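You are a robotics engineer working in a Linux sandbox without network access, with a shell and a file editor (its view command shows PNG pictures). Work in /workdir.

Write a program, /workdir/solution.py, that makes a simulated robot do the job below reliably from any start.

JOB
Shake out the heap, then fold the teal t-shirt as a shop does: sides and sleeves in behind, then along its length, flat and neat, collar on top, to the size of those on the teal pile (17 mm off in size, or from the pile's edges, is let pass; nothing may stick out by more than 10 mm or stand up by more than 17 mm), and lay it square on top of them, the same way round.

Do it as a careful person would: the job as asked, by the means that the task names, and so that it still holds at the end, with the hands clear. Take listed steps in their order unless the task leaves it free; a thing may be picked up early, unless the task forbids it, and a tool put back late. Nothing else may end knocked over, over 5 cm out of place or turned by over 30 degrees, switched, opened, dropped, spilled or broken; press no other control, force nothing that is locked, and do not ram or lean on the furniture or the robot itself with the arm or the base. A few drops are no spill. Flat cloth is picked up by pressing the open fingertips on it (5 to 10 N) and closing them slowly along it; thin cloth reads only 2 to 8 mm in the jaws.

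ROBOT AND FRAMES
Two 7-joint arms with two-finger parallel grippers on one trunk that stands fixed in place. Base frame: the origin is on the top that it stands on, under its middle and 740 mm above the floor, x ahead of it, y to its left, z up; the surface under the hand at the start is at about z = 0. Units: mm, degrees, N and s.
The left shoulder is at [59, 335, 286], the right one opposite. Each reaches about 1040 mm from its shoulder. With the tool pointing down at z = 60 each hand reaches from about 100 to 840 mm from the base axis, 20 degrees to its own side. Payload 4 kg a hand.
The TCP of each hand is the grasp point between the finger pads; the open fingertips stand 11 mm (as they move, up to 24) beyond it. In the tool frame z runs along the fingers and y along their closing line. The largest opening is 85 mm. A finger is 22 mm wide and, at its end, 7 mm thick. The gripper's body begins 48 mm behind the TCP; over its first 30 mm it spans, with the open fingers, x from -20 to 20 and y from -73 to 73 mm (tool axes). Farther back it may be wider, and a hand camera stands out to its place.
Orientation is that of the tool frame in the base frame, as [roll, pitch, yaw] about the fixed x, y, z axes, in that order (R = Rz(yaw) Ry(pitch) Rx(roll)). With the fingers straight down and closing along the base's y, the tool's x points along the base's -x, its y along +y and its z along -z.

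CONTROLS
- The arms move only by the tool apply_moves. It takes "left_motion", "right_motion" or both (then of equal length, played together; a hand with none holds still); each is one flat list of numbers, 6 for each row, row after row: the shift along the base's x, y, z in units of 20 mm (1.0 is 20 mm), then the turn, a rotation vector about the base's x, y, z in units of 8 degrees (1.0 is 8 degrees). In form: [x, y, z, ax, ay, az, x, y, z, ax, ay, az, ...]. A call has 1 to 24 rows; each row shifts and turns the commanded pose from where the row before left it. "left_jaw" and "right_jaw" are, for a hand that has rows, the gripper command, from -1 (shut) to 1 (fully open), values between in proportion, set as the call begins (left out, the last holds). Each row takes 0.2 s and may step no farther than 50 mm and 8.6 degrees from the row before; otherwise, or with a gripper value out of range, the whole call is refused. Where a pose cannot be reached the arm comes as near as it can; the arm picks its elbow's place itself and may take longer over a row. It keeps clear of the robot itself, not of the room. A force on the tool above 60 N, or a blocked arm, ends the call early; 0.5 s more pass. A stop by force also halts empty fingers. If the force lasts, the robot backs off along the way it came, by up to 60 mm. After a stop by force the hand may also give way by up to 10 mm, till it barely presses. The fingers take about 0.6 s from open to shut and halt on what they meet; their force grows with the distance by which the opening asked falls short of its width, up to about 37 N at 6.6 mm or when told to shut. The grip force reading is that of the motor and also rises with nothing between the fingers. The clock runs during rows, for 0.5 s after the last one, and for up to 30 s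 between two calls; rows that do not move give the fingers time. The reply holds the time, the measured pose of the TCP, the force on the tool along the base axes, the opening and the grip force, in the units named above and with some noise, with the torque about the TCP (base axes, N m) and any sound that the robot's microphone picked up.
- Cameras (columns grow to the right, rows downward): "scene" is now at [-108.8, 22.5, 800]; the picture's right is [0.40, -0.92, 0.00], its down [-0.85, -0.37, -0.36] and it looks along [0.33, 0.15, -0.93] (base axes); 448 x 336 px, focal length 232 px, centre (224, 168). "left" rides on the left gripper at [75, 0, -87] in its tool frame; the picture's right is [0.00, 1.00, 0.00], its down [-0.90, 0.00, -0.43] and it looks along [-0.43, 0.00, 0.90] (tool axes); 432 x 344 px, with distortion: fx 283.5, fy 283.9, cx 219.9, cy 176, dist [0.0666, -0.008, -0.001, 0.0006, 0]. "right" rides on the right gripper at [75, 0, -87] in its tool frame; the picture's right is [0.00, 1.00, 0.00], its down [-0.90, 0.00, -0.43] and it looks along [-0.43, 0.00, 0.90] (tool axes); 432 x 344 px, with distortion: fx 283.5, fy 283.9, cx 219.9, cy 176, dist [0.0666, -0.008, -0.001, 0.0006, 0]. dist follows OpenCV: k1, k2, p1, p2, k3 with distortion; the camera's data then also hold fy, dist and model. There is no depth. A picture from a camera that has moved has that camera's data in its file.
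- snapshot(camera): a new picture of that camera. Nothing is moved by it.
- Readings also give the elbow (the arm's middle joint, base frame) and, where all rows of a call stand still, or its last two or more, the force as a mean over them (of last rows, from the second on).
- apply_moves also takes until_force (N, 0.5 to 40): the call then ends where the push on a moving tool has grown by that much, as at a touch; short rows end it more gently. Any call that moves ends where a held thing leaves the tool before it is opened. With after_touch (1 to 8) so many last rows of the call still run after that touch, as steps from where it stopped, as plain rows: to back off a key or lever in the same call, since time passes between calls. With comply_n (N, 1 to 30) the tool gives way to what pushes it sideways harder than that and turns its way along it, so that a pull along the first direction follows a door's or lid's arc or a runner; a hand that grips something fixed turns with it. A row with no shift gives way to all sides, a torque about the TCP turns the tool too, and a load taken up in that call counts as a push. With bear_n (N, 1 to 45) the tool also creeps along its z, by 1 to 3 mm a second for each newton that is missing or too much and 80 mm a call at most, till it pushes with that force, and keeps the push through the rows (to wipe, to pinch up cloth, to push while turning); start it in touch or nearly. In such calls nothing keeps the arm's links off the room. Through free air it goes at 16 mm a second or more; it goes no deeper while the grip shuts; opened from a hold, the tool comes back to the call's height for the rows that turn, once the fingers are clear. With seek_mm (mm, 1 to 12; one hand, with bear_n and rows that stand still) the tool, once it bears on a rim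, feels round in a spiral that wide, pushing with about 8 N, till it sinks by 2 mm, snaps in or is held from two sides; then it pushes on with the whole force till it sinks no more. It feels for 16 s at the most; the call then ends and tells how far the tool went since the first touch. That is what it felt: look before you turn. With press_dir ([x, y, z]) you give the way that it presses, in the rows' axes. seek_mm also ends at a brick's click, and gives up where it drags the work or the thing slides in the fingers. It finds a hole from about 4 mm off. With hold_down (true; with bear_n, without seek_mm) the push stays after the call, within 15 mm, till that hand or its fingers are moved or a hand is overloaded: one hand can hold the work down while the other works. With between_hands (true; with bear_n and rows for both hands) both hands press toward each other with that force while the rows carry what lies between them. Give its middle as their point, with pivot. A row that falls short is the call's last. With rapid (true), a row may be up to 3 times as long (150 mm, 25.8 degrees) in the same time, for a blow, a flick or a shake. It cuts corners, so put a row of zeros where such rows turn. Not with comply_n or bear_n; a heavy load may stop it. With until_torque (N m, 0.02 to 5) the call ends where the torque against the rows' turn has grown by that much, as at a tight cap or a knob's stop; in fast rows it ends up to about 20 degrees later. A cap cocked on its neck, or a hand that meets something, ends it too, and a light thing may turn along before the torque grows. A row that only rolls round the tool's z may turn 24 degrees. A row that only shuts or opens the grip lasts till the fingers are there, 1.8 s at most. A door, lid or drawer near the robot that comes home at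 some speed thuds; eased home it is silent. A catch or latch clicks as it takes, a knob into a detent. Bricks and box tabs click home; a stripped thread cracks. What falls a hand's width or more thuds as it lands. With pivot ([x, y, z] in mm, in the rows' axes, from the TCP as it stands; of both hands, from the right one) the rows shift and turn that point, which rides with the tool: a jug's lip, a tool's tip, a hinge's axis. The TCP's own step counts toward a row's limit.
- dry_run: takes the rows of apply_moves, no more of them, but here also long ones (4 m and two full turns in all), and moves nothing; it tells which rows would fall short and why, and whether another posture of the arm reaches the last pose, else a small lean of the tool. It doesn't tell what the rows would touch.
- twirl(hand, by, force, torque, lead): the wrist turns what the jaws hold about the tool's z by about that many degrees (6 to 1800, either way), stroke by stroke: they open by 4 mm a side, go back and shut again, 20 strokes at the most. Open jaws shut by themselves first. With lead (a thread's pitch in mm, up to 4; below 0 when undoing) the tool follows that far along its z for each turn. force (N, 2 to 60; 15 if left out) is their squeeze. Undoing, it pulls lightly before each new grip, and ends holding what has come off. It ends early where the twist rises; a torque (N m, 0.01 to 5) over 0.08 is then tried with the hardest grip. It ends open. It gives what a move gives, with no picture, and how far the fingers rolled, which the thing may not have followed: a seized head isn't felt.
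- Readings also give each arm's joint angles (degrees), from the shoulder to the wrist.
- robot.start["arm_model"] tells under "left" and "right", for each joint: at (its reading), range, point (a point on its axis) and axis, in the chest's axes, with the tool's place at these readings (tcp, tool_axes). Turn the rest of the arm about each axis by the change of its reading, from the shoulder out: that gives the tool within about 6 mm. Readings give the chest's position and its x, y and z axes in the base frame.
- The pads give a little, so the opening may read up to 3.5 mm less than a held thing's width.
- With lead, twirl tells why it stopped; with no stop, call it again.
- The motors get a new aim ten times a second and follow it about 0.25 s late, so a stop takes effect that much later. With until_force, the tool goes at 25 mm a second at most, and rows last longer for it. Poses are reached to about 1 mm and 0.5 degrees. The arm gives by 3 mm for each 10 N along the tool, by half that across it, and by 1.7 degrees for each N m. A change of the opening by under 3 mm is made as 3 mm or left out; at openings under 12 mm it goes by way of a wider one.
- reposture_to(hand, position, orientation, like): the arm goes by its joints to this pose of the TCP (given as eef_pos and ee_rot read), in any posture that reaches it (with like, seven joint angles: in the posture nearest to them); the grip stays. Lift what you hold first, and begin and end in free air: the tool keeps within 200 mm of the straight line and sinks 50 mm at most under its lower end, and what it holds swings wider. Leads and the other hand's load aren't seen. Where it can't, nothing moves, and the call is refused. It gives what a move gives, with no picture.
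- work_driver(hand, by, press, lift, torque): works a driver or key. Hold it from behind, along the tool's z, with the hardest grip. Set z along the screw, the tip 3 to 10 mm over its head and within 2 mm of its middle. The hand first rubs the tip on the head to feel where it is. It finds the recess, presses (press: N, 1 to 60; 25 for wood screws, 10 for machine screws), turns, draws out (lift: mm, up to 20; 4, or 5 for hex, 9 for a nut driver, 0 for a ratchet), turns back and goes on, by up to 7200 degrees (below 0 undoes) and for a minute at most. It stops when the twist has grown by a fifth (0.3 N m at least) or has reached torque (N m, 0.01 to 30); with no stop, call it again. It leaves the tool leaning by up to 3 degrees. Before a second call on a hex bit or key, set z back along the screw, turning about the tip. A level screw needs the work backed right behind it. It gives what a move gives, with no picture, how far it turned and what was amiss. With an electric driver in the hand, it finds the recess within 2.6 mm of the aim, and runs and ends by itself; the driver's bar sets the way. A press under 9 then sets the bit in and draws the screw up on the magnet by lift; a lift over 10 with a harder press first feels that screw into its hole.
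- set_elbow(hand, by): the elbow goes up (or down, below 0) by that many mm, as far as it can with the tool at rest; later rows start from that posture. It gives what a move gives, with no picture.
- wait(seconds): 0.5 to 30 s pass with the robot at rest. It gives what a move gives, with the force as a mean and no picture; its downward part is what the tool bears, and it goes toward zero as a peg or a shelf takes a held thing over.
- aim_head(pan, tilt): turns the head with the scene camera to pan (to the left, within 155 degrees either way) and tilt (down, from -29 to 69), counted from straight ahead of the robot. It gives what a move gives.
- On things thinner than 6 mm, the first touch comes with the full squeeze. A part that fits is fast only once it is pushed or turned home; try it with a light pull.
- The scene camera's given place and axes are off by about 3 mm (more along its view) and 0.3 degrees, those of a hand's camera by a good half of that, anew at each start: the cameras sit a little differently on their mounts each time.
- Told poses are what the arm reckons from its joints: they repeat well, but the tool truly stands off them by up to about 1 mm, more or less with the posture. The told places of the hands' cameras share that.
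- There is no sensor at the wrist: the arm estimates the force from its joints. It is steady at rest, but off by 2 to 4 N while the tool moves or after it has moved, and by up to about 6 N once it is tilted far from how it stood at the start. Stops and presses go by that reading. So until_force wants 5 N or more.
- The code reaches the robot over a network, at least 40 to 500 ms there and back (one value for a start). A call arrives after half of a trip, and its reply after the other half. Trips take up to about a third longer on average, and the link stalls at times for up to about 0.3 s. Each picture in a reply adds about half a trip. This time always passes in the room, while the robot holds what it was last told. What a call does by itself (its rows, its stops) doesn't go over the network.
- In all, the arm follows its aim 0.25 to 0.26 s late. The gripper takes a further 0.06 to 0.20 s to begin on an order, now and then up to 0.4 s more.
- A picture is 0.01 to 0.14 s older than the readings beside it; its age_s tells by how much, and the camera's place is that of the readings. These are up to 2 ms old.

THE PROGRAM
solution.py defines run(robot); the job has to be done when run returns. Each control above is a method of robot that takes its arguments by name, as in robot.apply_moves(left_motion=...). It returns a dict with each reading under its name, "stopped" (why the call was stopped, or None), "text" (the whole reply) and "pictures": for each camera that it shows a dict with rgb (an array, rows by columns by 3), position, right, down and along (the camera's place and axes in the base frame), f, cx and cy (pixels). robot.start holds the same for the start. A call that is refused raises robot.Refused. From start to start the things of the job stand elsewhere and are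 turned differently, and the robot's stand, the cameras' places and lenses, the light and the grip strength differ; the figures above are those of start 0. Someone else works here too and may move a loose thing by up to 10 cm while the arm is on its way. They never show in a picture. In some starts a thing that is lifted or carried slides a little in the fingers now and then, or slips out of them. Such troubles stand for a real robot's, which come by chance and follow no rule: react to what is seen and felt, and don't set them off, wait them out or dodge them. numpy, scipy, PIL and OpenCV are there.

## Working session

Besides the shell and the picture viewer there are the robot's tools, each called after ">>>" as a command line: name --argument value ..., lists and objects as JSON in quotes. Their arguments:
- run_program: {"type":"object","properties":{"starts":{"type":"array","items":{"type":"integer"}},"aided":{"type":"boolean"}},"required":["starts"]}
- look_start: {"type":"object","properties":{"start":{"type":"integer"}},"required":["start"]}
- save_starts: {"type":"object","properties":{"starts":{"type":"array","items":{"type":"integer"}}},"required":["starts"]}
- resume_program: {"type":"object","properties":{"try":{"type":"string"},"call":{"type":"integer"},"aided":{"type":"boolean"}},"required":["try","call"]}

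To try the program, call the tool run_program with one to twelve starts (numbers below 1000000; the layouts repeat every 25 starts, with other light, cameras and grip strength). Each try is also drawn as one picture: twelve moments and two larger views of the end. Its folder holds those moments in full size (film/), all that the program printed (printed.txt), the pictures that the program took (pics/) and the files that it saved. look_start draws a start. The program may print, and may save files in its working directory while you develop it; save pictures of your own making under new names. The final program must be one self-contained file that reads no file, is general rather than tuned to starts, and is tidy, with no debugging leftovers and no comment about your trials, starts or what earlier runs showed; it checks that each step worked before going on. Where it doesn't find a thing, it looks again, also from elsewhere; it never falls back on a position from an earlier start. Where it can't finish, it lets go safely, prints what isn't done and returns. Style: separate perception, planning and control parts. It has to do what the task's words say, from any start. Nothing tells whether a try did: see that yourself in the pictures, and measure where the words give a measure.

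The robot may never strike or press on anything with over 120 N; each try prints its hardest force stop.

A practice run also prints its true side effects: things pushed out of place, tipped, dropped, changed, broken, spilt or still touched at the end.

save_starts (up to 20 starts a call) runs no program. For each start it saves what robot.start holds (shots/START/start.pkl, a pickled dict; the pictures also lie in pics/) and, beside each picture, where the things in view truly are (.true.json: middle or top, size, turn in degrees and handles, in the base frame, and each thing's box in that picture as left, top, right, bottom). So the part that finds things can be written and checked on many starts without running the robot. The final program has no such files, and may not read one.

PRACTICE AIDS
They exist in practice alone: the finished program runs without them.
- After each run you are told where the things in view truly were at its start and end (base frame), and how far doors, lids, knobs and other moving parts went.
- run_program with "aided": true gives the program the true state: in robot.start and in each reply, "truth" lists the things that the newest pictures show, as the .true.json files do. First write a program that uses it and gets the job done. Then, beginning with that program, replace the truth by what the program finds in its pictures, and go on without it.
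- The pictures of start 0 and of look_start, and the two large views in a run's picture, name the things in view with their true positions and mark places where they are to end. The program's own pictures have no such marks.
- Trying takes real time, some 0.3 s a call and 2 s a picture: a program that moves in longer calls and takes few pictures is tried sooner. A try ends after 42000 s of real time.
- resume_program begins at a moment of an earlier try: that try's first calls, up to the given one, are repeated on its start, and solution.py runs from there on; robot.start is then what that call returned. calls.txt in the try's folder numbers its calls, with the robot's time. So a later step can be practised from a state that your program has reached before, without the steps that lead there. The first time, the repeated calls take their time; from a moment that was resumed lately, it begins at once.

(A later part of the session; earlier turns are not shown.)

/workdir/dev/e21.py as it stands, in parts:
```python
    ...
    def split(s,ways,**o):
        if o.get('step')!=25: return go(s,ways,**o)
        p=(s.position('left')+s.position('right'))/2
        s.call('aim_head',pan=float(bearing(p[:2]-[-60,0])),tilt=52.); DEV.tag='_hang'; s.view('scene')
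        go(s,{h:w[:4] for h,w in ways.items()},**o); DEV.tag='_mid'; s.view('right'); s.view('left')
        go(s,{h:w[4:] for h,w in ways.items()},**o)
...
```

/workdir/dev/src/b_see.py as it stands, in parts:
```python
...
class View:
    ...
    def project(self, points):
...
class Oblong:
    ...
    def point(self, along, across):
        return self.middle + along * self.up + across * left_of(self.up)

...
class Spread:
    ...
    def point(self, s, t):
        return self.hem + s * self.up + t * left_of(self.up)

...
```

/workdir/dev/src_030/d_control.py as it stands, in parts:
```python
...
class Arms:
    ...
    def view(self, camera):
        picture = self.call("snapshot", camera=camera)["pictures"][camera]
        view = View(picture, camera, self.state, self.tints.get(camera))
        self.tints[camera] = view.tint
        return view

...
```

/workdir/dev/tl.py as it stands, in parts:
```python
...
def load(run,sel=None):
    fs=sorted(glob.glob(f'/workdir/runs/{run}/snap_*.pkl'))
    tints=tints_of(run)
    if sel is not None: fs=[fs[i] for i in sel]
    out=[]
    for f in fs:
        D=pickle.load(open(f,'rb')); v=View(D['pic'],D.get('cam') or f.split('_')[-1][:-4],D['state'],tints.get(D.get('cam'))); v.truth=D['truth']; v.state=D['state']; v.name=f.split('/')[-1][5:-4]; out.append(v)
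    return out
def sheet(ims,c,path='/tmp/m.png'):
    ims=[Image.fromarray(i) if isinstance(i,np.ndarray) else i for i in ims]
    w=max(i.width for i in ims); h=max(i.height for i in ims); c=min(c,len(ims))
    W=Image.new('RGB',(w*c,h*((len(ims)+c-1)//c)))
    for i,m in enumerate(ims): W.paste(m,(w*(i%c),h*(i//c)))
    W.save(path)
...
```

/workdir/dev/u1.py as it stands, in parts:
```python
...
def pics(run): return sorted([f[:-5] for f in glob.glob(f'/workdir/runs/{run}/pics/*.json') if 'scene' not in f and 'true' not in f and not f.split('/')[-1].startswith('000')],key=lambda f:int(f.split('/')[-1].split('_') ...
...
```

```bash
cd /workdir; cat runs/030_start214/printed.txt | head; cat runs/030_start211/printed.txt | head; cat > dev/v1.py <<'EOF'
exec(open('/workdir/dev/u1.py').read())
run=sys.argv[1]; fs=pics(run); J=[json.load(open(f+'.json')) for f in fs]; pos=np.array([j['position'] for j in J])
if len(sys.argv)==2:
    for i,f in enumerate(fs): print(i,f.split('/')[-1],pos[i].round(),end=' | ')
else:
    ims=[np.array(Image.open(fs[int(i)]+'.png').convert('RGB')) for i in sys.argv[2:]]
    sheet(ims,4)
EOF
python3 dev/v1.py 030_start214
```

```text
Beginning again: it is too large by 27 mm.
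Done: the shirt lies folded on the pile.
Beginning again: a lower layer shows by 26 mm.
Beginning again: the shirt does not come to lie flat.
Beginning again: it hangs over by 21 mm.
Beginning again: a lower layer shows by 31 mm.
Not done: the shirt does not lie neat and square on the pile (a lower layer shows by 35 mm).
0 004_left [379. 250. 560.] | 1 005_right [ 380. -280.  560.] | 2 010_left [301. 559. 560.] | 3 011_right [330.  18. 560.] | 4 019_left [200. 578. 439.] | 5 021_left [332. 579. 439.] | 6 033_left [225. 588. 439.] | 7 038_right [348. 169. 440.] | 8 041_right [356. 315. 449.] | 9 044_right [217. 319. 440.] | 10 046_right [218. 140. 440.] | 11 051_left [324. 348. 333.] | 12 052_right [337. 154. 359.] | 13 071_left [359. 235. 499.] | 14 072_right [360.  15. 500.] | 15 079_left [438. 370. 309.] | 16 080_right [460. -47. 310.] | 17 095_left [360. 234. 499.] | 18 096_right [360.  14. 500.] | 19 105_left [558. 342. 308.] | 20 106_right [552. -89. 310.] | 21 121_left [360. 236. 499.] | 22 122_right [361.  14. 501.] | 23 129_left [374. 314. 303.] | 24 130_right [591. 271. 335.] | 25 142_left [359. 234. 500.] | 26 143_right [360.  14. 501.] | 27 149_left [486.  -5. 310.] | 28 150_right [348. -38. 310.] | 29 162_left [360. 236. 499.] | 30 163_right [359.  14. 500.] | 31 182_left [360. 234. 499.] | 32 183_right [361.  15. 500.] | 33 189_left [568. 263. 306.] | 34 190_right [570.  -6. 307.] | 35 201_left [359. 235. 499.] | 36 202_right [360.  16. 500.] | 37 216_left [224. 588. 439.] | 38 219_left [360. 234. 500.] | 39 220_right [360.  13. 500.] | 40 225_left [371. 274. 303.] | 41 226_right [382. 102. 330.] | 42 243_left [335. 521. 400.] | 43 246_left [424. 589. 400.] | 44 248_left [334. 659. 399.] | 45 252_left [226. 588. 400.] | 46 264_left [224. 590. 400.] | 47 269_left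 [379. 249. 559.] | 48 270_right [ 380. -282.  560.] | 49 274_left [299. 560. 559.] | 50 275_right [330.  18. 560.] | 51 302_left [360. 235. 500.] | 52 303_right [359.  15. 500.] | 53 309_left [304. 346. 328.] | 54 310_right [450.   5. 358.] | 55 324_left [360. 235. 499.] | 56 325_right [360.  14. 499.] | 57 331_left [494. 141. 310.] | 58 332_right [287.   4. 310.] | 59 344_left [360. 235. 500.] | 60 345_right [360.  15. 500.] | 61 351_left [560. 325. 309.] | 62 352_right [ 546. -105.  311.] | 63 366_left [360. 237. 499.] | 64 367_right [361.  12. 500.] | 65 373_left [356. 304. 297.] | 66 374_right [591. 267. 335.] | 67 385_left [360. 236. 500.] | 68 386_right [359.  16. 500.] | 69 392_left [476.  -7. 309.] | 70 393_right [335. -36. 310.] | 71 404_left [360. 236. 499.] | 72 405_right [362.  15. 500.] | 73 422_left [360. 234. 500.] | 74 423_right [359.  14. 499.] | 75 429_left [569. 254. 306.] | 76 430_right [566. -10. 306.] | 77 440_left [360. 234. 499.] | 78 441_right [360.  15. 500.] | 79 454_left [225. 589. 439.] | 80 457_left [360. 236. 500.] | 81 458_right [360.  14. 500.] | 82 462_left [375. 278. 307.] | 83 463_right [377. 103. 331.] | 84 480_left [335. 518. 399.] | 85 483_left [424. 588. 398.] | 86 485_left [334. 658. 399.] | 87 487_left [225. 589. 399.] | 88 501_left [224. 588. 399.] | 
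```

```bash
cd /workdir; python3 dev/v1.py 030_start214 31 35 38 39 40 41 42 43 44 45 46 88
```

```text
(no output)
```

View /tmp/m.png

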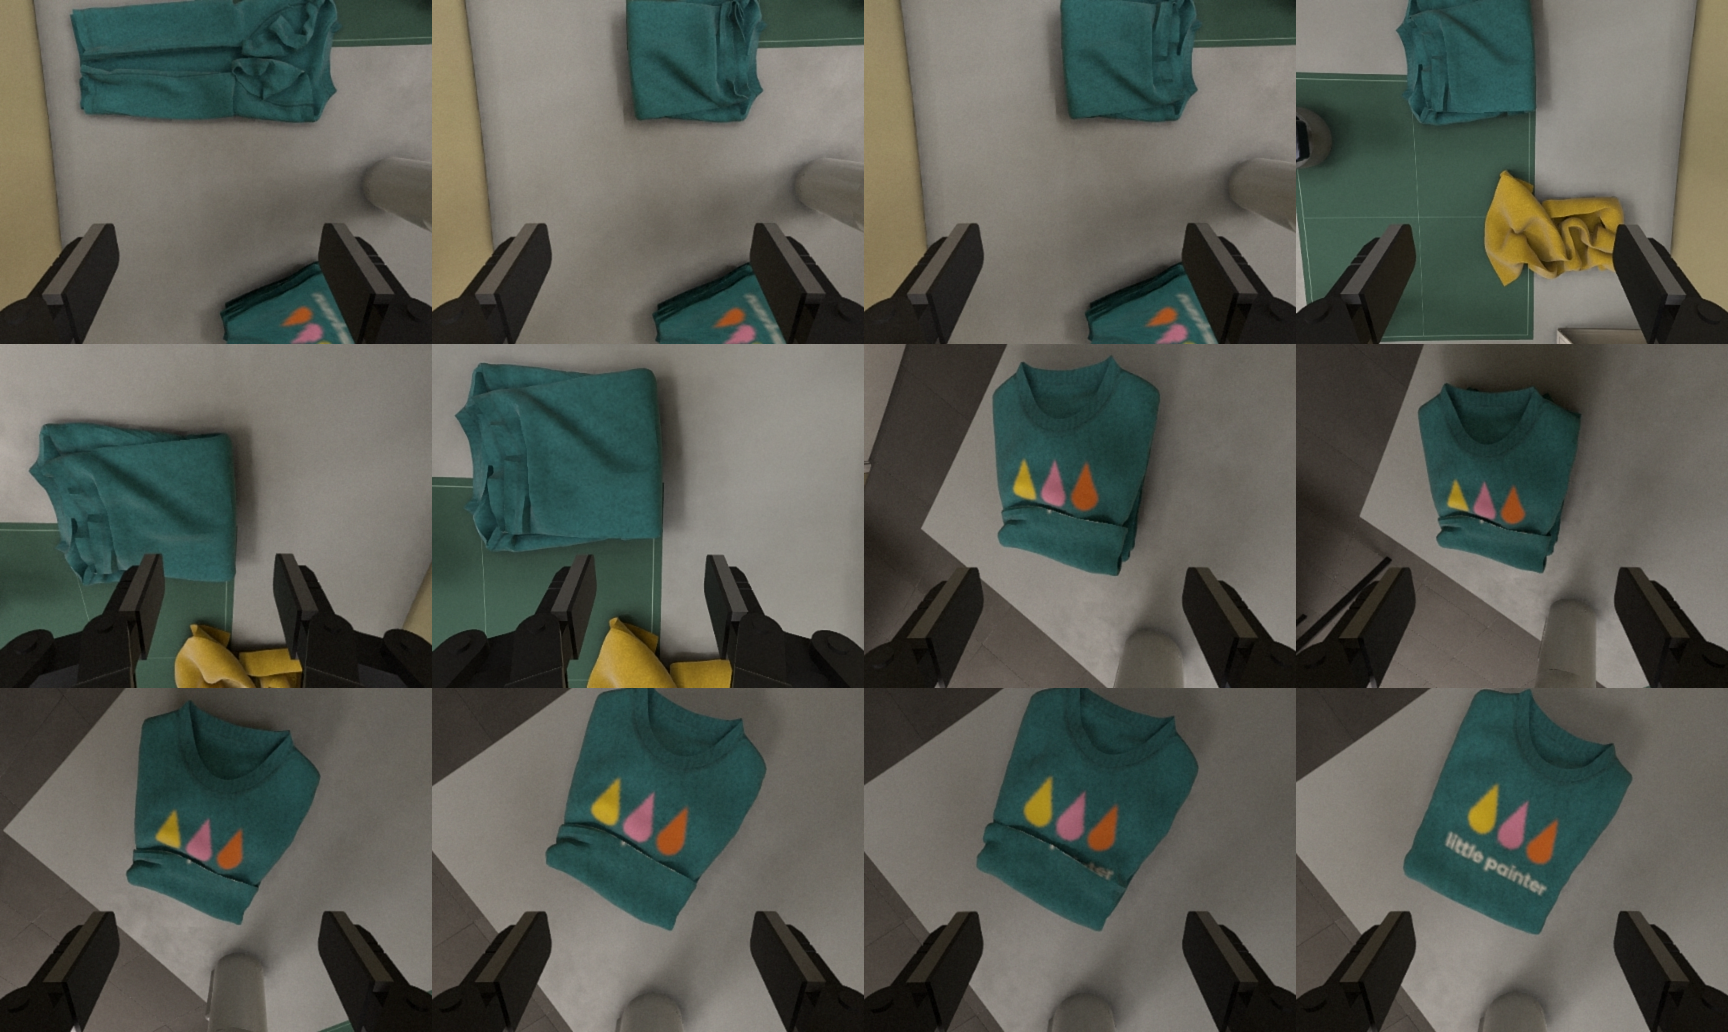

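```bash
cd /workdir; ls runs/030_start214; sed -n 222,243p runs/030_start214/calls.txt | cut -c1-260; grep -n "HEM_ASIDE" dev/src/*.py; grep -n "def length_fold" -A110 dev/src/c_plan.py
```

```text
calls.txt
film
film.png
pics
printed.txt
solution.py
222 481.2 s apply_moves
223 481.4 s snapshot
224 483.6 s reposture_to
225 485.2 s apply_moves
226 487.2 s apply_moves
227 487.3 s snapshot
228 487.5 s snapshot
229 490.5 s reposture_to
230 492.9 s reposture_to
231 495.1 s apply_moves
232 495.2 s snapshot
233 495.5 s snapshot
234 498.1 s reposture_to
235 500.7 s reposture_to
236 503.5 s apply_moves
237 505.5 s reposture_to
238 508.3 s apply_moves
239 509.8 s apply_moves
240 510.6 s apply_moves
241 511.4 s apply_moves
242 512.2 s apply_moves
243 513.1 s apply_moves
dev/src/c_plan.py:12:HEM_ASIDE = 4.0
dev/src/c_plan.py:286:    bent = np.mean(strip.chest()) + HEM_ASIDE
282:def length_fold(strip, length):
283-    """The same for the fold that brings the hem to the shoulders and leaves this length."""
284-    first = 14.0
285-    last = 2 * (strip.length - length - 26.0) - first
286-    bent = np.mean(strip.chest()) + HEM_ASIDE
287-    asides = {hand: (strip.half - 32.0) * side_of(hand, strip.up) for hand in HANDS}
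288-    return {hand: Turnover(Pinch(strip.point(first, t), strip.up, yaw=SIDE[hand] * 270.0), np.r_[strip.point(last, t + bent), 24.0],
289-                           0.4 * (last - first), -12.0 * strip.up) for hand, t in asides.items()}
290-
291-
292-def foot_pinches(folded, shirt, inset):
293-    """Two pinches through all layers, this far in from the fold at the folded shirt's foot."""
294-    pinches = {}
295-    for hand, yaw, lean in (("left", 270.0, (0.0, 0.0)), ("right", -90.0, (0.0, 15.0))):
296-        aside = side_of(hand, folded.up) * (folded.width / 2 - 24.0)
297-        foot = np.median([reach_in(shirt, folded.point(0.0, aside + t), -folded.up) for t in (-8.0, 0.0, 8.0)])
298-        pinches[hand] = Pinch(folded.point(inset - foot, aside), folded.up, 3.0, yaw=yaw, lean=lean)
299-    return pinches
300-
301-
302-def laying_ways(pile, length, bites, room):
303-    """The ways that draw a folded shirt, hanging by its foot, over the pile's collar edge and lay it down.
304-
305-    `bites` tells for each hand where on the pile the cloth in its jaws is to come to lie.
306-    """
307-    hang = length - 37.0
308-    low = hang - 25.0
309-    steps = [(hang + 55.0, hang + 30.0), (hang + 55.0, low), (low, low)]
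310-    steps += [(share * low, 20.0 + share * (low - 20.0)) for share in (0.66, 0.33, 0.0)]
311-    yaws = {"left": bearing(pile.up) + 270.0, "right": bearing(pile.up) - 90.0}
312-    wanted = {hand: [] for hand in HANDS}
313-    for ahead, above in steps:
314-        aside = 0.0
315-        while distance(pile.point(*bites["right"] + [ahead, aside]), SHOULDER["right"][:2]) > LONGEST_REACH and aside > -120.0:
316-            aside -= 5.0
317-        for hand in HANDS:
318-            wanted[hand].append(pose(pile.point(*bites[hand] + [ahead, aside]), pile.top + 28.0 + above, yaws[hand]))
319-    return ways_through(wanted, room, lever=BITE * np.eye(2) + 28.0 * np.outer(pile.up, pile.up))
320-
321-
322-def squared(p, pile, off):
323-    """Where a hand that presses on the shirt on the pile has to go to turn its shoulders back about its foot."""
324-    foot = pile.point(-pile.length / 2, 0.0)
325-    turn = -(1.25 * off + 2.0 * np.sign(off)) / (pile.length / 2 + 58.0)
326-    return p + np.r_[turn * left_of(p[:2] - foot), 0.0, np.degrees(turn), 0.0, 0.0]
327-
328-
329-def swing(starts, ends, stride=110.0):
330-    """The wanted ways between two pairs of poses that keep the left hand well out from its shoulder.
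331-
332-    Close over the shoulder the arm would turn by its elbow, which then stands in the way of the other.
333-    """
334-    count = int(np.ceil(distance(starts["left"][:2], ends["left"][:2]) / stride))
335-    ways = {hand: [] for hand in HANDS}
336-    for share in np.arange(0.5, count) / count:
337-        poses = {hand: starts[hand] + share * (ends[hand] - starts[hand]) for hand in HANDS}
338-        ahead, aside = poses["left"][:2] - SHOULDER["left"][:2]
339-        out = max(np.sqrt(max(400.0 ** 2 - aside ** 2, 0.0)) - ahead, 0.0)
340-        for hand in HANDS:
341-            ways[hand].append(shifted(poses[hand], (out, 0.0)))
342-    return ways
```

```bash
cd /workdir; grep -n "def roughness_in" -A22 dev/src/b_see.py; sed -n 300,358p dev/src/b_see.py; cat > dev/v2.py <<'EOF'
exec(open('/workdir/dev/u8.py').read().split("if __name__=='__main__':\n  ims")[0])
def rect(view,pile,layer,s,t):
    spots=np.dstack([pile.point(s[...,None],t[...,None]),np.full(s.shape,pile.top+20.)])
    return cv2.remap(layer.astype(np.float32),view.project(spots).astype(np.float32),None,cv2.INTER_LINEAR)
ims=[]
for n,v,P in E:
    s,t=np.meshgrid(np.arange(-90.,40.),np.arange(-75.,76.),indexing='ij')
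    b=np.log(rect(v,P,v.bright,s,t)+.01); tl=rect(v,P,v.teal,s,t); red=rect(v,P,v.red,s,t); bl=rect(v,P,v.blue,s,t)
    plain=np.median(b); 
    # dark valley along t
    g=ndimage.gaussian_filter(np.minimum(b,ndimage.median_filter(b,41)),(1,4))
    valley=ndimage.grey_closing(g,(9,1))-g
    col=valley.max(axis=0)
    white=(tl<.3)&(tl>-.12)&(abs(bl-1)<.12)&(s<-25)
    print('%5s valley %.2f  white %d'%(n,ndimage.median_filter(col,41,mode='constant').max(),white.sum()),end=' |' if len(ims)%3<2 else '\n'); ims.append(0)
EOF
python3 dev/v2.py
```

```text
485:def roughness_in(views, flat):
486-    """How strongly wrinkles shade the flat shirt; each view tells for the half that it is over."""
487-    s, t = np.meshgrid(np.arange(20.0, flat.length - 90.0, CELL), np.arange(0.0, 120.0, CELL), indexing="ij")
488-    shading = []
489-    for view in views:
490-        side = np.sign(flat.local(view.place[:2])[1])
491-        _, bright = view.on_plane(4.0, np.log(view.bright))
492-        fine = ndimage.gaussian_filter(bright, 1.5) - ndimage.gaussian_filter(bright, 6.0)
493-        shading.append(abs(fine[cells(flat.point(s[..., None], side * t[..., None]))]))
494-    return float(np.percentile(shading, 90))
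495-
496-
497-@dataclass
498-class Hem:
499-    """A straight edge between two corners, left and right as seen from inside the shirt."""
500-    left: np.ndarray
501-    right: np.ndarray
502-    front_up: bool = False
503-
504-    @property
505-    def out(self):
506-        return -left_of(unit(self.left - self.right))
507-

def collar_way(drops):
    return -left_of(unit(drops[0, :2] - drops[2, :2]))


def reach_in(mask, start, direction):
    """How far the mask goes on from the start in this direction."""
    steps = np.arange(0.0, 520.0)
    return steps[np.argmin(np.r_[mask[cells(start + steps[:-1, None] * direction)], False])]


def fit_oblong(mask, inside, up, top):
    """Fits the oblong with straight sides and a straight foot that holds the point `inside`."""
    for _ in range(3):
        left = left_of(up)
        foot = np.median([reach_in(mask, inside + s * left, -up) for s in np.arange(-60.0, 61.0, 6.0)])
        head = np.percentile([reach_in(mask, inside + s * left, up) for s in np.arange(-70.0, 71.0, 4.0)], 90)
        stations = np.arange(20.0 - foot, max(head - 40.0, 100.0 - foot), 5.0)
        sides = [np.array([reach_in(mask, inside + s * up, sign * left) for s in stations]) for sign in (1, -1)]
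        slopes = [sign * np.median((side[12:] - side[:-12]) / 60.0) for sign, side in zip((1, -1), sides)]
        on_left, on_right = np.median(sides[0]), np.median(sides[1])
        inside = inside + up * (head - foot) / 2 + left * (on_left - on_right) / 2
        up = unit(up + np.mean(slopes) * left)
    return Oblong(inside, up, on_left + on_right, head + foot, top)


def folded_in(shirt, up):
    return fit_oblong(shirt, outline_of(shirt).mean(axis=0), up, 20.0)


def pile_in(view, drops):
    """The top shirt of the pile, from a view straight down on it and its print's drops.

    The print lies on the shirt's middle line, so teal that has no mirror image
    across that line belongs to something else.
    """
    top, middle, up = float(drops[:, 2].mean()), drops[1, :2], collar_way(drops)
    mask, _ = teal_from_above([view], top - 6.0)
    return fit_oblong(mask & grown(mirrored(mask, middle, left_of(up)), 8), middle, up, top)


def sticking_out(mask, shape):
    """How far the mask reaches beyond the oblong."""
    beyond = abs(shape.local(outline_of(mask))) - [shape.length / 2, shape.width / 2]
    return float(beyond.max())


def oversize(mask, shape):
    """By how much the mask is longer or wider than the oblong."""
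    return float(np.max(np.ptp(shape.local(outline_of(mask)), axis=0) - [shape.length, shape.width]))


def on_pile(view, pile):
    """The outline of the shirt on the pile, from a view straight down on it."""
    teal, _ = teal_from_above([view], pile.top + 18.0)
    return largest_part(grown(grown(teal & pile.mask(60.0), 10), -10))


def side_on_pile(view, pile, side):Traceback (most recent call last):
  File "/workdir/dev/v2.py", line 1, in <module>
    exec(open('/workdir/dev/u8.py').read().split("if __name__=='__main__':\n  ims")[0])
    ~~~~^^^^^^^^^^^^^^^^^^^^^^^^^^^^^^^^^^^^^^^^^^^^^^^^^^^^^^^^^^^^^^^^^^^^^^^^^^^^^^^
  File "<string>", line 1, in <module>
  File "<string>", line 2, in <module>
  File "<string>", line 2, in <module>
  File "<string>", line 1, in <module>
  File "<string>", line 1, in <module>
  File "<string>", line 2, in <module>
  File "<string>", line 2, in <module>
  File "<string>", line 1, in <module>
  File "<string>", line 1, in <module>
  File "<string>", line 2, in <module>
  File "<string>", line 2, in <module>
  File "<string>", line 1, in <module>
  File "<string>", line 1, in <module>
  File "<string>", line 2, in <module>
  File "<string>", line 2, in <module>
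  File "<string>", line 1, in <module>
  File "<string>", line 1, in <module>
  File "<string>", line 2, in <module>
  File "<string>", line 2, in <module>
  File "<string>", line 1, in <module>
  File "<string>", line 1, in <module>
  File "<string>", line 2, in <module>
  File "<string>", line 2, in <module>
  File "<string>", line 1, in <module>
  File "<string>", line 1, in <module>
  File "<string>", line 2, in <module>
  File "<string>", line 2, in <module>
  File "<string>", line 1, in <module>
  File "<string>", line 1, in <module>
  File "<string>", line 2, in <module>
  File "<string>", line 2, in <module>
  File "<string>", line 1, in <module>
  File "<string>", line 1, in <module>
  File "<string>", line 2, in <module>
  File "<string>", line 2, in <module>
  File "<string>", line 1, in <module>
  File "<string>", line 1, in <module>
  File "<string>", line 2, in <module>
  File "<string>", line 2, in <module>
  File "<string>", line 1, in <module>
  File "<string>", line 1, in <module>
  File "<string>", line 2, in <module>
  File "<string>", line 2, in <module>
  File "<string>", line 1, in <module>
  File "<string>", line 1, in <module>
  File "<string>", line 2, in <module>
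  File "<string>", line 2, in <module>
  File "<string>", line 1, in <module>
  File "<string>", line 1, in <module>
  File "<string>", line 2, in <module>
  File "<string>", line 2, in <module>
  File "<string>", line 1, in <module>
  File "<string>", line 1, in <module>
  File "<string>", line 2, in <module>
  File "<string>", line 2, in <module>
  File "<string>", line 1, in <module>
  File "<string>", line 1, in <module>
  File "<string>", line 2, in <module>
  File "<string>", line 2, in <module>
  File "<string>", line 1, in <module>
  File "<string>", line 1, in <module>
  File "<string>", line 2, in <module>
  File "<string>", line 2, in <module>
  File "<string>", line 1, in <module>
  File "<string>", line 1, in <module>
  File "<string>", line 2, in <module>
  File "<string>", line 2, in <module>
  File "<string>", line 1, in <module>
  File "<string>", line 1, in <module>
  File "<string>", line 2, in <module>
  File "<string>", line 2, in <module>
  File "<string>", line 1, in <module>
  File "<string>", line 1, in <module>
  File "<string>", line 2, in <module>
  File "<string>", line 2, in <module>
  File "<string>", line 1, in <module>
  File "<string>", line 1, in <module>
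  File "<string>", line 2, in <module>
  File "<string>", line 2, in <module>
  File "<string>", line 1, in <module>
  File "<string>", line 1, in <module>
  File "<string>", line 2, in <module>
  File "<string>", line 2, in <module>
  File "<string>", line 1, in <module>
  File "<string>", line 1, in <module>
  File "<string>", line 2, in <module>
  File "<string>", line 2, in <module>
  File "<string>", line 1, in <module>
  File "<string>", line 1, in <module>
  File "<string>", line 2, in <module>
  File "<string>", line 2, in <module>
  File "<string>", line 1, in <module>
  File "<string>", line 1, in <module>
  File "<string>", line 2, in <module>
  File "<string>", line 2, in <module>
  File "<string>", line 1, in <module>
  File "<string>", line 1, in <module>
  File "<string>", line 2, in <module>
  File "<string>", line 2, in <module>
  File "<string>", line 1, in <module>
  File "<string>", line 1, in <module>
  File "<string>", line 2, in <module>
  File "<string>", line 2, in <module>
  File "<string>", line 1, in <module>
  File "<string>", line 1, in <module>
  File "<string>", line 2, in <module>
  File "<string>", line 2, in <module>
  File "<string>", line 1, in <module>
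  File "<string>", line 1, in <module>
  File "<string>", line 2, in <module>
  File "<string>", line 2, in <module>
  File "<string>", line 1, in <module>
  File "<string>", line 1, in <module>
  File "<string>", line 2, in <module>
  File "<string>", line 2, in <module>
  File "<string>", line 1, in <module>
  File "<string>", line 1, in <module>
  File "<string>", line 2, in <module>
  File "<string>", line 2, in <module>
  File "<string>", line 1, in <module>
  File "<string>", line 1, in <module>
  File "<string>", line 2, in <module>
  File "<string>", line 2, in <module>
  File "<string>", line 1, in <module>
  File "<string>", line 1, in <module>
  File "<string>", line 2, in <module>
  File "<string>", line 2, in <module>
  File "<string>", line 1, in <module>
  File "<string>", line 1, in <module>
  File "<string>", line 2, in <module>
  File "<string>", line 2, in <module>
  File "<string>", line 1, in <module>
  File "<string>", line 1, in <module>
  File "<string>", line 2, in <module>
  File "<string>", line 2, in <module>
  File "<string>", line 1, in <module>
  File "<string>", line 1, in <module>
  File "<string>", line 2, in <module>
  File "<string>", line 2, in <module>
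  File "<string>", line 1, in <module>
  File "<string>", line 1, in <module>
  File "<string>", line 2, in <module>
  File "<string>", line 2, in <module>
  File "<string>", line 1, in <module>
  File "<string>", line 1, in <module>
  File "<string>", line 2, in <module>
  File "<string>", line 2, in <module>
  File "<string>", line 1, in <module>
  File "<string>", line 1, in <module>
  File "<string>", line 2, in <module>
  File "<string>", line 2, in <module>
  File "<string>", line 1, in <module>
  File "<string>", line 1, in <module>
  File "<string>", line 2, in <module>
  File "<string>", line 2, in <module>
  File "<string>", line 1, in <module>
  File "<string>", line 1, in <module>
  File "<string>", line 2, in <module>
  File "<string>", line 2, in <module>
  File "<string>", line 1, in <module>
  File "<string>", line 1, in <module>
  File "<string>", line 2, in <module>
  File "<string>", line 2, in <module>
  File "<string>", line 1, in <module>
  File "<string>", line 1, in <module>
  File "<string>", line 2, in <module>
  File "<string>", line 2, in <module>
  File "<string>", line 1, in <module>
  File "<string>", line 1, in <module>
  File "<string>", line 2, in <module>
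  File "<string>", line 2, in <module>
  File "<string>", line 1, in <module>
  File "<string>", line 1, in <module>
  File "<string>", line 2, in <module>
  File "<string>", line 2, in <module>
  File "<string>", line 1, in <module>
  File "<string>", line 1, in <module>
  File "<string>", line 2, in <module>
  File "<string>", line 2, in <module>
  File "<string>", line 1, in <module>
  File "<string>", line 1, in <module>
  File "<string>", line 2, in <module>
  File "<string>", line 2, in <module>
  File "<string>", line 1, in <module>
  File "<string>", line 1, in <module>
  File "<string>", line 2, in <module>
  File "<string>", line 2, in <module>
  File "<string>", line 1, in <module>
  File "<string>", line 1, in <module>
  File "<string>", line 2, in <module>
  File "<string>", line 2, in <module>
  File "<string>", line 1, in <module>
  File "<string>", line 1, in <module>
  File "<string>", line 2, in <module>
  File "<string>", line 2, in <module>
  File "<string>", line 1, in <module>
  File "<string>", line 1, in <module>
  File "<string>", line 2, in <module>
  File "<string>", line 2, in <module>
  File "<string>", line 1, in <module>
  File "<string>", line 1, in <module>
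  File "<string>", line 2, in <module>
  File "<string>", line 2, in <module>
  File "<string>", line 1, in <module>
  File "<string>", line 1, in <module>
  File "<string>", line 2, in <module>
  File "<string>", line 2, in <module>
  File "<string>", line 1, in <module>
  File "<string>", line 1, in <module>
  File "<string>", line 2, in <module>
  File "<string>", line 2, in <module>
  File "<string>", line 1, in <module>
  File "<string>", line 1, in <module>
  File "<string>", line 2, in <module>
  File "<string>", line 2, in <module>
  File "<string>", line 1, in <module>
  File "<string>", line 1, in <module>
  File "<string>", line 2, in <module>
  File "<string>", line 2, in <module>
  File "<string>", line 1, in <module>
  File "<string>", line 1, in <module>
  File "<string>", line 2, in <module>
  File "<string>", line 2, in <module>
  File "<string>", line 1, in <module>
  File "<string>", line 1, in <module>
  File "<string>", line 2, in <module>
  File "<string>", line 2, in <module>
  File "<string>", line 1, in <module>
  File "<string>", line 1, in <module>
  File "<string>", line 2, in <module>
  File "<string>", line 2, in <module>
  File "<string>", line 1, in <module>
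  File "<string>", line 1, in <module>
  File "<string>", line 2, in <module>
  File "<string>", line 2, in <module>
  File "<string>", line 1, in <module>
  File "<string>", line 1, in <module>
  File "<string>", line 2, in <module>
  File "<string>", line 2, in <module>
  File "<string>", line 1, in <module>
  File "<string>", line 1, in <module>
  File "<string>", line 2, in <module>
  File "<string>", line 2, in <module>
  File "<string>", line 1, in <module>
  File "<string>", line 1, in <module>
  File "<string>", line 2, in <module>
  File "<string>", line 2, in <module>
  File "<string>", line 1, in <module>
  File "<string>", line 1, in <module>
  File "<string>", line 2, in <module>
  File "<string>", line 2, in <module>
  File "<string>", line 1, in <module>
  File "<string>", line 1, in <module>
  File "<string>", line 2, in <module>
  File "<string>", line 2, in <module>
  File "<string>", line 1, in <module>
  File "<string>", line 1, in <module>
  File "<string>", line 2, in <module>
  File "<string>", line 2, in <module>
  File "<string>", line 1, in <module>
  File "<string>", line 1, in <module>
  File "<string>", line 2, in <module>
  File "<string>", line 2, in <module>
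  File "<string>", line 1, in <module>
  File "<string>", line 1, in <module>
  File "<string>", line 2, in <module>
  File "<string>", line 2, in <module>
  File "<string>", line 1, in <module>
  File "<string>", line 1, in <module>
  File "<string>", line 2, in <module>
  File "<string>", line 2, in <module>
  File "<string>", line 1, in <module>
  File "<string>", line 1, in <module>
  File "<string>", line 2, in <module>
  File "<string>", line 2, in <module>
  File "<string>", line 1, in <module>
  File "<string>", line 1, in <module>
  File "<string>", line 2, in <module>
  File "<string>", line 2, in <module>
  File "<string>", line 1, in <module>
  File "<string>", line 1, in <module>
  File "<string>", line 2, in <module>
  File "<string>", line 2, in <module>
  File "<string>", line 1, in <module>
  File "<string>", line 1, in <module>
  File "<string>", line 2, in <module>
  File "<string>", line 2, in <module>
  File "<string>", line 1, in <module>
  File "<string>", line 1, in <module>
  File "<string>", line 2, in <module>
  File "<string>", line 2, in <module>
  File "<string>", line 1, in <module>
  File "<string>", line 1, in <module>
  File "<string>", line 2, in <module>
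  File "<string>", line 2, in <module>
  File "<string>", line 1, in <module>
  File "<string>", line 1, in <module>
  File "<string>", line 2, in <module>
  File "<string>", line 2, in <module>
  File "<string>", line 1, in <module>
  File "<string>", line 1, in <module>
  File "<string>", line 2, in <module>
  File "<string>", line 2, in <module>
  File "<string>", line 1, in <module>
  File "<string>", line 1, in <module>
  File "<string>", line 2, in <module>
  File "<string>", line 2, in <module>
  File "<string>", line 1, in <module>
  File "<string>", line 1, in <module>
  File "<string>", line 2, in <module>
  File "<string>", line 2, in <module>
  File "<string>", line 1, in <module>
  File "<string>", line 1, in <module>
  File "<string>", line 2, in <module>
  File "<string>", line 2, in <module>
  File "<string>", line 1, in <module>
  File "<string>", line 1, in <module>
  File "<string>", line 2, in <module>
  File "<string>", line 2, in <module>
  File "<string>", line 1, in <module>
  File "<string>", line 1, in <module>
  File "<string>", line 2, in <module>
  File "<string>", line 2, in <module>
  File "<string>", line 1, in <module>
  File "<string>", line 1, in <module>
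  File "<string>", line 2, in <module>
  File "<string>", line 2, in <module>
  File "<string>", line 1, in <module>
  File "<string>", line 1, in <module>
  File "<string>", line 2, in <module>
  File "<string>", line 2, in <module>
  File "<string>", line 1, in <module>
  File "<string>", line 1, in <module>
< truncated lines 338-666 >
...<string>", line 2, in <module>
  File "<string>", line 2, in <module>
  File "<string>", line 1, in <module>
  File "<string>", line 1, in <module>
  File "<string>", line 2, in <module>
  File "<string>", line 2, in <module>
  File "<string>", line 1, in <module>
  File "<string>", line 1, in <module>
  File "<string>", line 2, in <module>
  File "<string>", line 2, in <module>
  File "<string>", line 1, in <module>
  File "<string>", line 1, in <module>
  File "<string>", line 2, in <module>
  File "<string>", line 2, in <module>
  File "<string>", line 1, in <module>
  File "<string>", line 1, in <module>
  File "<string>", line 2, in <module>
  File "<string>", line 2, in <module>
  File "<string>", line 1, in <module>
  File "<string>", line 1, in <module>
  File "<string>", line 2, in <module>
  File "<string>", line 2, in <module>
  File "<string>", line 1, in <module>
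  File "<string>", line 1, in <module>
  File "<string>", line 2, in <module>
  File "<string>", line 2, in <module>
  File "<string>", line 1, in <module>
  File "<string>", line 1, in <module>
  File "<string>", line 2, in <module>
  File "<string>", line 2, in <module>
  File "<string>", line 1, in <module>
  File "<string>", line 1, in <module>
  File "<string>", line 2, in <module>
  File "<string>", line 2, in <module>
  File "<string>", line 1, in <module>
  File "<string>", line 1, in <module>
  File "<string>", line 2, in <module>
  File "<string>", line 2, in <module>
  File "<string>", line 1, in <module>
  File "<string>", line 1, in <module>
  File "<string>", line 2, in <module>
  File "<string>", line 2, in <module>
  File "<string>", line 1, in <module>
  File "<string>", line 1, in <module>
  File "<string>", line 2, in <module>
  File "<string>", line 2, in <module>
  File "<string>", line 1, in <module>
  File "<string>", line 1, in <module>
  File "<string>", line 2, in <module>
  File "<string>", line 2, in <module>
  File "<string>", line 1, in <module>
  File "<string>", line 1, in <module>
  File "<string>", line 2, in <module>
  File "<string>", line 2, in <module>
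  File "<string>", line 1, in <module>
  File "<string>", line 1, in <module>
  File "<string>", line 2, in <module>
  File "<string>", line 2, in <module>
  File "<string>", line 1, in <module>
  File "<string>", line 1, in <module>
  File "<string>", line 2, in <module>
  File "<string>", line 2, in <module>
  File "<string>", line 1, in <module>
  File "<string>", line 1, in <module>
  File "<string>", line 2, in <module>
  File "<string>", line 2, in <module>
  File "<string>", line 1, in <module>
  File "<string>", line 1, in <module>
  File "<string>", line 2, in <module>
  File "<string>", line 2, in <module>
  File "<string>", line 1, in <module>
  File "<string>", line 1, in <module>
  File "<string>", line 2, in <module>
  File "<string>", line 2, in <module>
  File "<string>", line 1, in <module>
  File "<string>", line 1, in <module>
  File "<string>", line 2, in <module>
  File "<string>", line 2, in <module>
  File "<string>", line 1, in <module>
  File "<string>", line 1, in <module>
  File "<string>", line 2, in <module>
  File "<string>", line 2, in <module>
  File "<string>", line 1, in <module>
  File "<string>", line 1, in <module>
  File "<string>", line 2, in <module>
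  File "<string>", line 2, in <module>
  File "<string>", line 1, in <module>
  File "<string>", line 1, in <module>
  File "<string>", line 2, in <module>
  File "<string>", line 2, in <module>
  File "<string>", line 1, in <module>
  File "<string>", line 1, in <module>
  File "<string>", line 2, in <module>
  File "<string>", line 2, in <module>
  File "<string>", line 1, in <module>
  File "<string>", line 1, in <module>
  File "<string>", line 2, in <module>
  File "<string>", line 2, in <module>
  File "<string>", line 1, in <module>
  File "<string>", line 1, in <module>
  File "<string>", line 2, in <module>
  File "<string>", line 2, in <module>
  File "<string>", line 1, in <module>
  File "<string>", line 1, in <module>
  File "<string>", line 2, in <module>
  File "<string>", line 2, in <module>
  File "<string>", line 1, in <module>
  File "<string>", line 1, in <module>
  File "<string>", line 2, in <module>
  File "<string>", line 2, in <module>
  File "<string>", line 1, in <module>
  File "<string>", line 1, in <module>
  File "<string>", line 2, in <module>
  File "<string>", line 2, in <module>
  File "<string>", line 1, in <module>
  File "<string>", line 1, in <module>
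  File "<string>", line 2, in <module>
  File "<string>", line 2, in <module>
  File "<string>", line 1, in <module>
  File "<string>", line 1, in <module>
  File "<string>", line 2, in <module>
  File "<string>", line 2, in <module>
  File "<string>", line 1, in <module>
  File "<string>", line 1, in <module>
  File "<string>", line 2, in <module>
  File "<string>", line 2, in <module>
  File "<string>", line 1, in <module>
  File "<string>", line 1, in <module>
  File "<string>", line 2, in <module>
  File "<string>", line 2, in <module>
  File "<string>", line 1, in <module>
  File "<string>", line 1, in <module>
  File "<string>", line 2, in <module>
  File "<string>", line 2, in <module>
  File "<string>", line 1, in <module>
  File "<string>", line 1, in <module>
  File "<string>", line 2, in <module>
  File "<string>", line 2, in <module>
  File "<string>", line 1, in <module>
  File "<string>", line 1, in <module>
  File "<string>", line 2, in <module>
  File "<string>", line 2, in <module>
  File "<string>", line 1, in <module>
  File "<string>", line 1, in <module>
  File "<string>", line 2, in <module>
  File "<string>", line 2, in <module>
  File "<string>", line 1, in <module>
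  File "<string>", line 1, in <module>
  File "<string>", line 2, in <module>
  File "<string>", line 2, in <module>
  File "<string>", line 1, in <module>
  File "<string>", line 1, in <module>
  File "<string>", line 2, in <module>
  File "<string>", line 2, in <module>
  File "<string>", line 1, in <module>
  File "<string>", line 1, in <module>
  File "<string>", line 2, in <module>
  File "<string>", line 2, in <module>
  File "<string>", line 1, in <module>
  File "<string>", line 1, in <module>
  File "<string>", line 2, in <module>
  File "<string>", line 2, in <module>
  File "<string>", line 1, in <module>
  File "<string>", line 1, in <module>
  File "<string>", line 2, in <module>
  File "<string>", line 2, in <module>
  File "<string>", line 1, in <module>
  File "<string>", line 1, in <module>
  File "<string>", line 2, in <module>
  File "<string>", line 2, in <module>
  File "<string>", line 1, in <module>
  File "<string>", line 1, in <module>
  File "<string>", line 2, in <module>
  File "<string>", line 2, in <module>
  File "<string>", line 1, in <module>
  File "<string>", line 1, in <module>
  File "<string>", line 2, in <module>
  File "<string>", line 2, in <module>
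  File "<string>", line 1, in <module>
  File "<string>", line 1, in <module>
  File "<string>", line 2, in <module>
  File "<string>", line 2, in <module>
  File "<string>", line 1, in <module>
  File "<string>", line 1, in <module>
  File "<string>", line 2, in <module>
  File "<string>", line 2, in <module>
  File "<string>", line 1, in <module>
  File "<string>", line 1, in <module>
  File "<string>", line 2, in <module>
  File "<string>", line 2, in <module>
  File "<string>", line 1, in <module>
  File "<string>", line 1, in <module>
  File "<string>", line 2, in <module>
  File "<string>", line 2, in <module>
  File "<string>", line 1, in <module>
  File "<string>", line 1, in <module>
  File "<string>", line 2, in <module>
  File "<string>", line 2, in <module>
  File "<string>", line 1, in <module>
  File "<string>", line 1, in <module>
  File "<string>", line 2, in <module>
  File "<string>", line 2, in <module>
  File "<string>", line 1, in <module>
  File "<string>", line 1, in <module>
  File "<string>", line 2, in <module>
  File "<string>", line 2, in <module>
  File "<string>", line 1, in <module>
  File "<string>", line 1, in <module>
  File "<string>", line 2, in <module>
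  File "<string>", line 2, in <module>
  File "<string>", line 1, in <module>
  File "<string>", line 1, in <module>
  File "<string>", line 2, in <module>
  File "<string>", line 2, in <module>
  File "<string>", line 1, in <module>
  File "<string>", line 1, in <module>
  File "<string>", line 2, in <module>
  File "<string>", line 2, in <module>
  File "<string>", line 1, in <module>
  File "<string>", line 1, in <module>
  File "<string>", line 2, in <module>
  File "<string>", line 2, in <module>
  File "<string>", line 1, in <module>
  File "<string>", line 1, in <module>
  File "<string>", line 2, in <module>
  File "<string>", line 2, in <module>
  File "<string>", line 1, in <module>
  File "<string>", line 1, in <module>
  File "<string>", line 2, in <module>
  File "<string>", line 2, in <module>
  File "<string>", line 1, in <module>
  File "<string>", line 1, in <module>
  File "<string>", line 2, in <module>
  File "<string>", line 2, in <module>
  File "<string>", line 1, in <module>
  File "<string>", line 1, in <module>
  File "<string>", line 2, in <module>
  File "<string>", line 2, in <module>
  File "<string>", line 1, in <module>
  File "<string>", line 1, in <module>
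  File "<string>", line 2, in <module>
  File "<string>", line 2, in <module>
  File "<string>", line 1, in <module>
  File "<string>", line 1, in <module>
  File "<string>", line 2, in <module>
  File "<string>", line 2, in <module>
  File "<string>", line 1, in <module>
  File "<string>", line 1, in <module>
  File "<string>", line 2, in <module>
  File "<string>", line 2, in <module>
  File "<string>", line 1, in <module>
  File "<string>", line 1, in <module>
  File "<string>", line 2, in <module>
  File "<string>", line 2, in <module>
  File "<string>", line 1, in <module>
  File "<string>", line 1, in <module>
  File "<string>", line 2, in <module>
  File "<string>", line 2, in <module>
  File "<string>", line 1, in <module>
  File "<string>", line 1, in <module>
  File "<string>", line 2, in <module>
  File "<string>", line 2, in <module>
  File "<string>", line 1, in <module>
  File "<string>", line 1, in <module>
  File "<string>", line 2, in <module>
  File "<string>", line 2, in <module>
  File "<string>", line 1, in <module>
  File "<string>", line 1, in <module>
  File "<string>", line 2, in <module>
  File "<string>", line 2, in <module>
  File "<string>", line 1, in <module>
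  File "<string>", line 1, in <module>
  File "<string>", line 2, in <module>
  File "<string>", line 2, in <module>
  File "<string>", line 1, in <module>
  File "<string>", line 1, in <module>
  File "<string>", line 2, in <module>
  File "<string>", line 2, in <module>
  File "<string>", line 1, in <module>
  File "<string>", line 1, in <module>
  File "<string>", line 2, in <module>
  File "<string>", line 2, in <module>
  File "<string>", line 1, in <module>
  File "<string>", line 1, in <module>
  File "<string>", line 2, in <module>
  File "<string>", line 2, in <module>
  File "<string>", line 1, in <module>
  File "<string>", line 1, in <module>
  File "<string>", line 2, in <module>
  File "<string>", line 2, in <module>
  File "<string>", line 1, in <module>
  File "<string>", line 1, in <module>
  File "<string>", line 2, in <module>
  File "<string>", line 2, in <module>
  File "<string>", line 1, in <module>
  File "<string>", line 1, in <module>
  File "<string>", line 2, in <module>
  File "<string>", line 2, in <module>
  File "<string>", line 1, in <module>
  File "<string>", line 1, in <module>
  File "<string>", line 2, in <module>
  File "<string>", line 2, in <module>
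  File "<string>", line 1, in <module>
  File "<string>", line 1, in <module>
  File "<string>", line 2, in <module>
  File "<string>", line 2, in <module>
  File "<string>", line 1, in <module>
  File "<string>", line 1, in <module>
  File "<string>", line 2, in <module>
  File "<string>", line 2, in <module>
  File "<string>", line 1, in <module>
  File "<string>", line 1, in <module>
  File "<string>", line 2, in <module>
  File "<string>", line 2, in <module>
  File "<string>", line 1, in <module>
  File "<string>", line 1, in <module>
  File "<string>", line 2, in <module>
  File "<string>", line 2, in <module>
  File "<string>", line 1, in <module>
  File "<string>", line 1, in <module>
  File "<string>", line 2, in <module>
  File "<string>", line 2, in <module>
  File "<string>", line 1, in <module>
  File "<string>", line 1, in <module>
  File "<string>", line 2, in <module>
  File "<string>", line 2, in <module>
  File "<string>", line 1, in <module>
  File "<string>", line 1, in <module>
  File "<string>", line 2, in <module>
  File "<string>", line 2, in <module>
  File "<string>", line 1, in <module>
  File "<string>", line 1, in <module>
  File "<string>", line 2, in <module>
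  File "<string>", line 2, in <module>
  File "<string>", line 1, in <module>
  File "<string>", line 1, in <module>
  File "<string>", line 2, in <module>
  File "<frozen codecs>", line 313, in __init__
RecursionError: maximum recursion depth exceeded
```

```bash
cd /workdir; head -3 dev/w1.py | cut -c1-200; grep -l "v1.py\|v2.py" dev/*.py; grep -n "def sheet\|def runs_of" -A6 dev/*.py | cut -c1-220 | head -50; tail -n +20 dev/tl.py | cut -c1-220
```

```text
"""End views against the true pile: python3 dev/w1.py RUNNO [starts]"""
exec(open('/workdir/dev/v2.py').read())
import os
dev/v3.py
dev/v4.py
dev/v5.py
dev/v6.py
dev/v7.py
dev/w1.py
dev/tl.py:22:def sheet(ims,c,path='/tmp/m.png'):
dev/tl.py-23-    ims=[Image.fromarray(i) if isinstance(i,np.ndarray) else i for i in ims]
dev/tl.py-24-    w=max(i.width for i in ims); h=max(i.height for i in ims); c=min(c,len(ims))
dev/tl.py-25-    W=Image.new('RGB',(w*c,h*((len(ims)+c-1)//c)))
dev/tl.py-26-    for i,m in enumerate(ims): W.paste(m,(w*(i%c),h*(i//c)))
dev/tl.py-27-    W.save(path)
dev/tl.py-28-class Canvas:
--
dev/w1.py:5:def runs_of(args):
dev/w1.py-6-    return [f'{args[0]}_start{s}' for s in args[1:]] or sorted([r.split('/')[-1] for r in glob.glob(f'/workdir/runs/{args[0]}_start*')],key=lambda r:int(r.split('start')[1]))
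dev/w1.py-7-def tagged(run,tag,last=None):
dev/w1.py-8-    fs=sorted(glob.glob(f'/workdir/runs/{run}/snap_*.pkl')); sel=[i for i,f in enumerate(fs) if f.endswith(tag+'.pkl')]
dev/w1.py-9-    return load(run,sel[-last:] if last else sel)
dev/w1.py-10-def true_pile(run):
dev/w1.py-11-    k=int(run.split('start')[1])%25
        D=pickle.load(open(f,'rb')); v=View(D['pic'],D.get('cam') or f.split('_')[-1][:-4],D['state'],tints.get(D.get('cam'))); v.truth=D['truth']; v.state=D['state']; v.name=f.split('/')[-1][5:-4]; out.append(v)
    return out
def sheet(ims,c,path='/tmp/m.png'):
    ims=[Image.fromarray(i) if isinstance(i,np.ndarray) else i for i in ims]
    w=max(i.width for i in ims); h=max(i.height for i in ims); c=min(c,len(ims))
    W=Image.new('RGB',(w*c,h*((len(ims)+c-1)//c)))
    for i,m in enumerate(ims): W.paste(m,(w*(i%c),h*(i//c)))
    W.save(path)
class Canvas:
    def __init__(s,views,c,hx,hy,mm=1.5,z=2,label=''):
        s.c=np.array(c[:2],float); s.h=np.array([hx,hy]); s.mm=mm
        X,Y=np.meshgrid(np.arange(c[0]+hx,c[0]-hx,-mm),np.arange(c[1]+hy,c[1]-hy,-mm),indexing='ij')
        best=np.full(X.shape,np.inf); im=np.zeros(X.shape+(3,),np.float32)
        for v in views:
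            px=v.project(np.dstack([X,Y,np.full(X.shape,z)])).astype(np.float32)
            seen=cv2.remap((~v.hidden).astype(np.float32),px,None,cv2.INTER_LINEAR)>.99
            off=np.hypot(X-v.place[0],Y-v.place[1])/(v.place[2]-z); b=seen&(off<best); best[b]=off[b]
            im[b]=cv2.remap(v.rgb.astype(np.float32),px,None,cv2.INTER_CUBIC)[b]
        s.im=np.clip(im*215,0,255).astype(np.uint8); cv2.putText(s.im,label,(3,12),0,.4,(255,0,0),1)
    def px(s,p): q=(s.c+s.h-np.asarray(p)[...,:2])/s.mm; return np.round(q[...,::-1]).astype(np.int32)
    def line(s,P,col=(255,0,0),closed=False): cv2.polylines(s.im,[s.px(np.array(P))],closed,col,1)
    def dot(s,p,col=(255,255,0),r=2): cv2.circle(s.im,tuple(int(v) for v in s.px(p)),r,col,-1)
    def box(s,o,col=(255,0,0)): s.line([o.point(a*o.length/2,b*o.width/2) for a,b in((1,1),(-1,1),(-1,-1),(1,-1))],col,True)
def stereo(views,c,hx,hy,z0=-4,z1=60,mm=1.5,win=4.0,dz=1.0):
    X,Y=np.meshgrid(np.arange(c[0]+hx,c[0]-hx,-mm),np.arange(c[1]+hy,c[1]-hy,-mm),indexing='ij')
    zs=np.arange(z0,z1,dz); G=[]
    for v in views:
        g=np.log(v.rgb[...,1:].mean(axis=2)+0.03).astype(np.float32); G.append(g)
    S=[]
    for z in zs:
        W=[];M=[]
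        for v,g in zip(views,G):
            px=v.project(np.dstack([X,Y,np.full(X.shape,z)])).astype(np.float32)
            w=cv2.remap(g,px,None,cv2.INTER_LINEAR,borderMode=cv2.BORDER_REPLICATE)
            w=cv2.GaussianBlur(w,(0,0),0.7)-cv2.GaussianBlur(w,(0,0),3.0)
            W.append(w/np.sqrt(cv2.GaussianBlur(w*w,(0,0),3.0)+1e-5)); M.append(cv2.remap((~v.hidden).astype(np.float32),px,None,cv2.INTER_LINEAR))
        num=sum(W[i]*W[j]*M[i]*M[j] for i in range(len(W)) for j in range(i)); den=sum(M[i]*M[j] for i in range(len(W)) for j in range(i))
        S.append(cv2.GaussianBlur(num/np.maximum(den,1),(0,0),win))
    S=np.array(S); S=ndimage.gaussian_filter1d(S,0.8,axis=0)
    return zs[S.argmax(0)],S.max(0)
def colour(h,q,lo=0,hi=45,thr=0.15):
    im=cv2.applyColorMap(np.clip((h-lo)/(hi-lo)*255,0,255).astype(np.uint8),cv2.COLORMAP_TURBO)[...,::-1].copy(); im[q<thr]=128; return im
```

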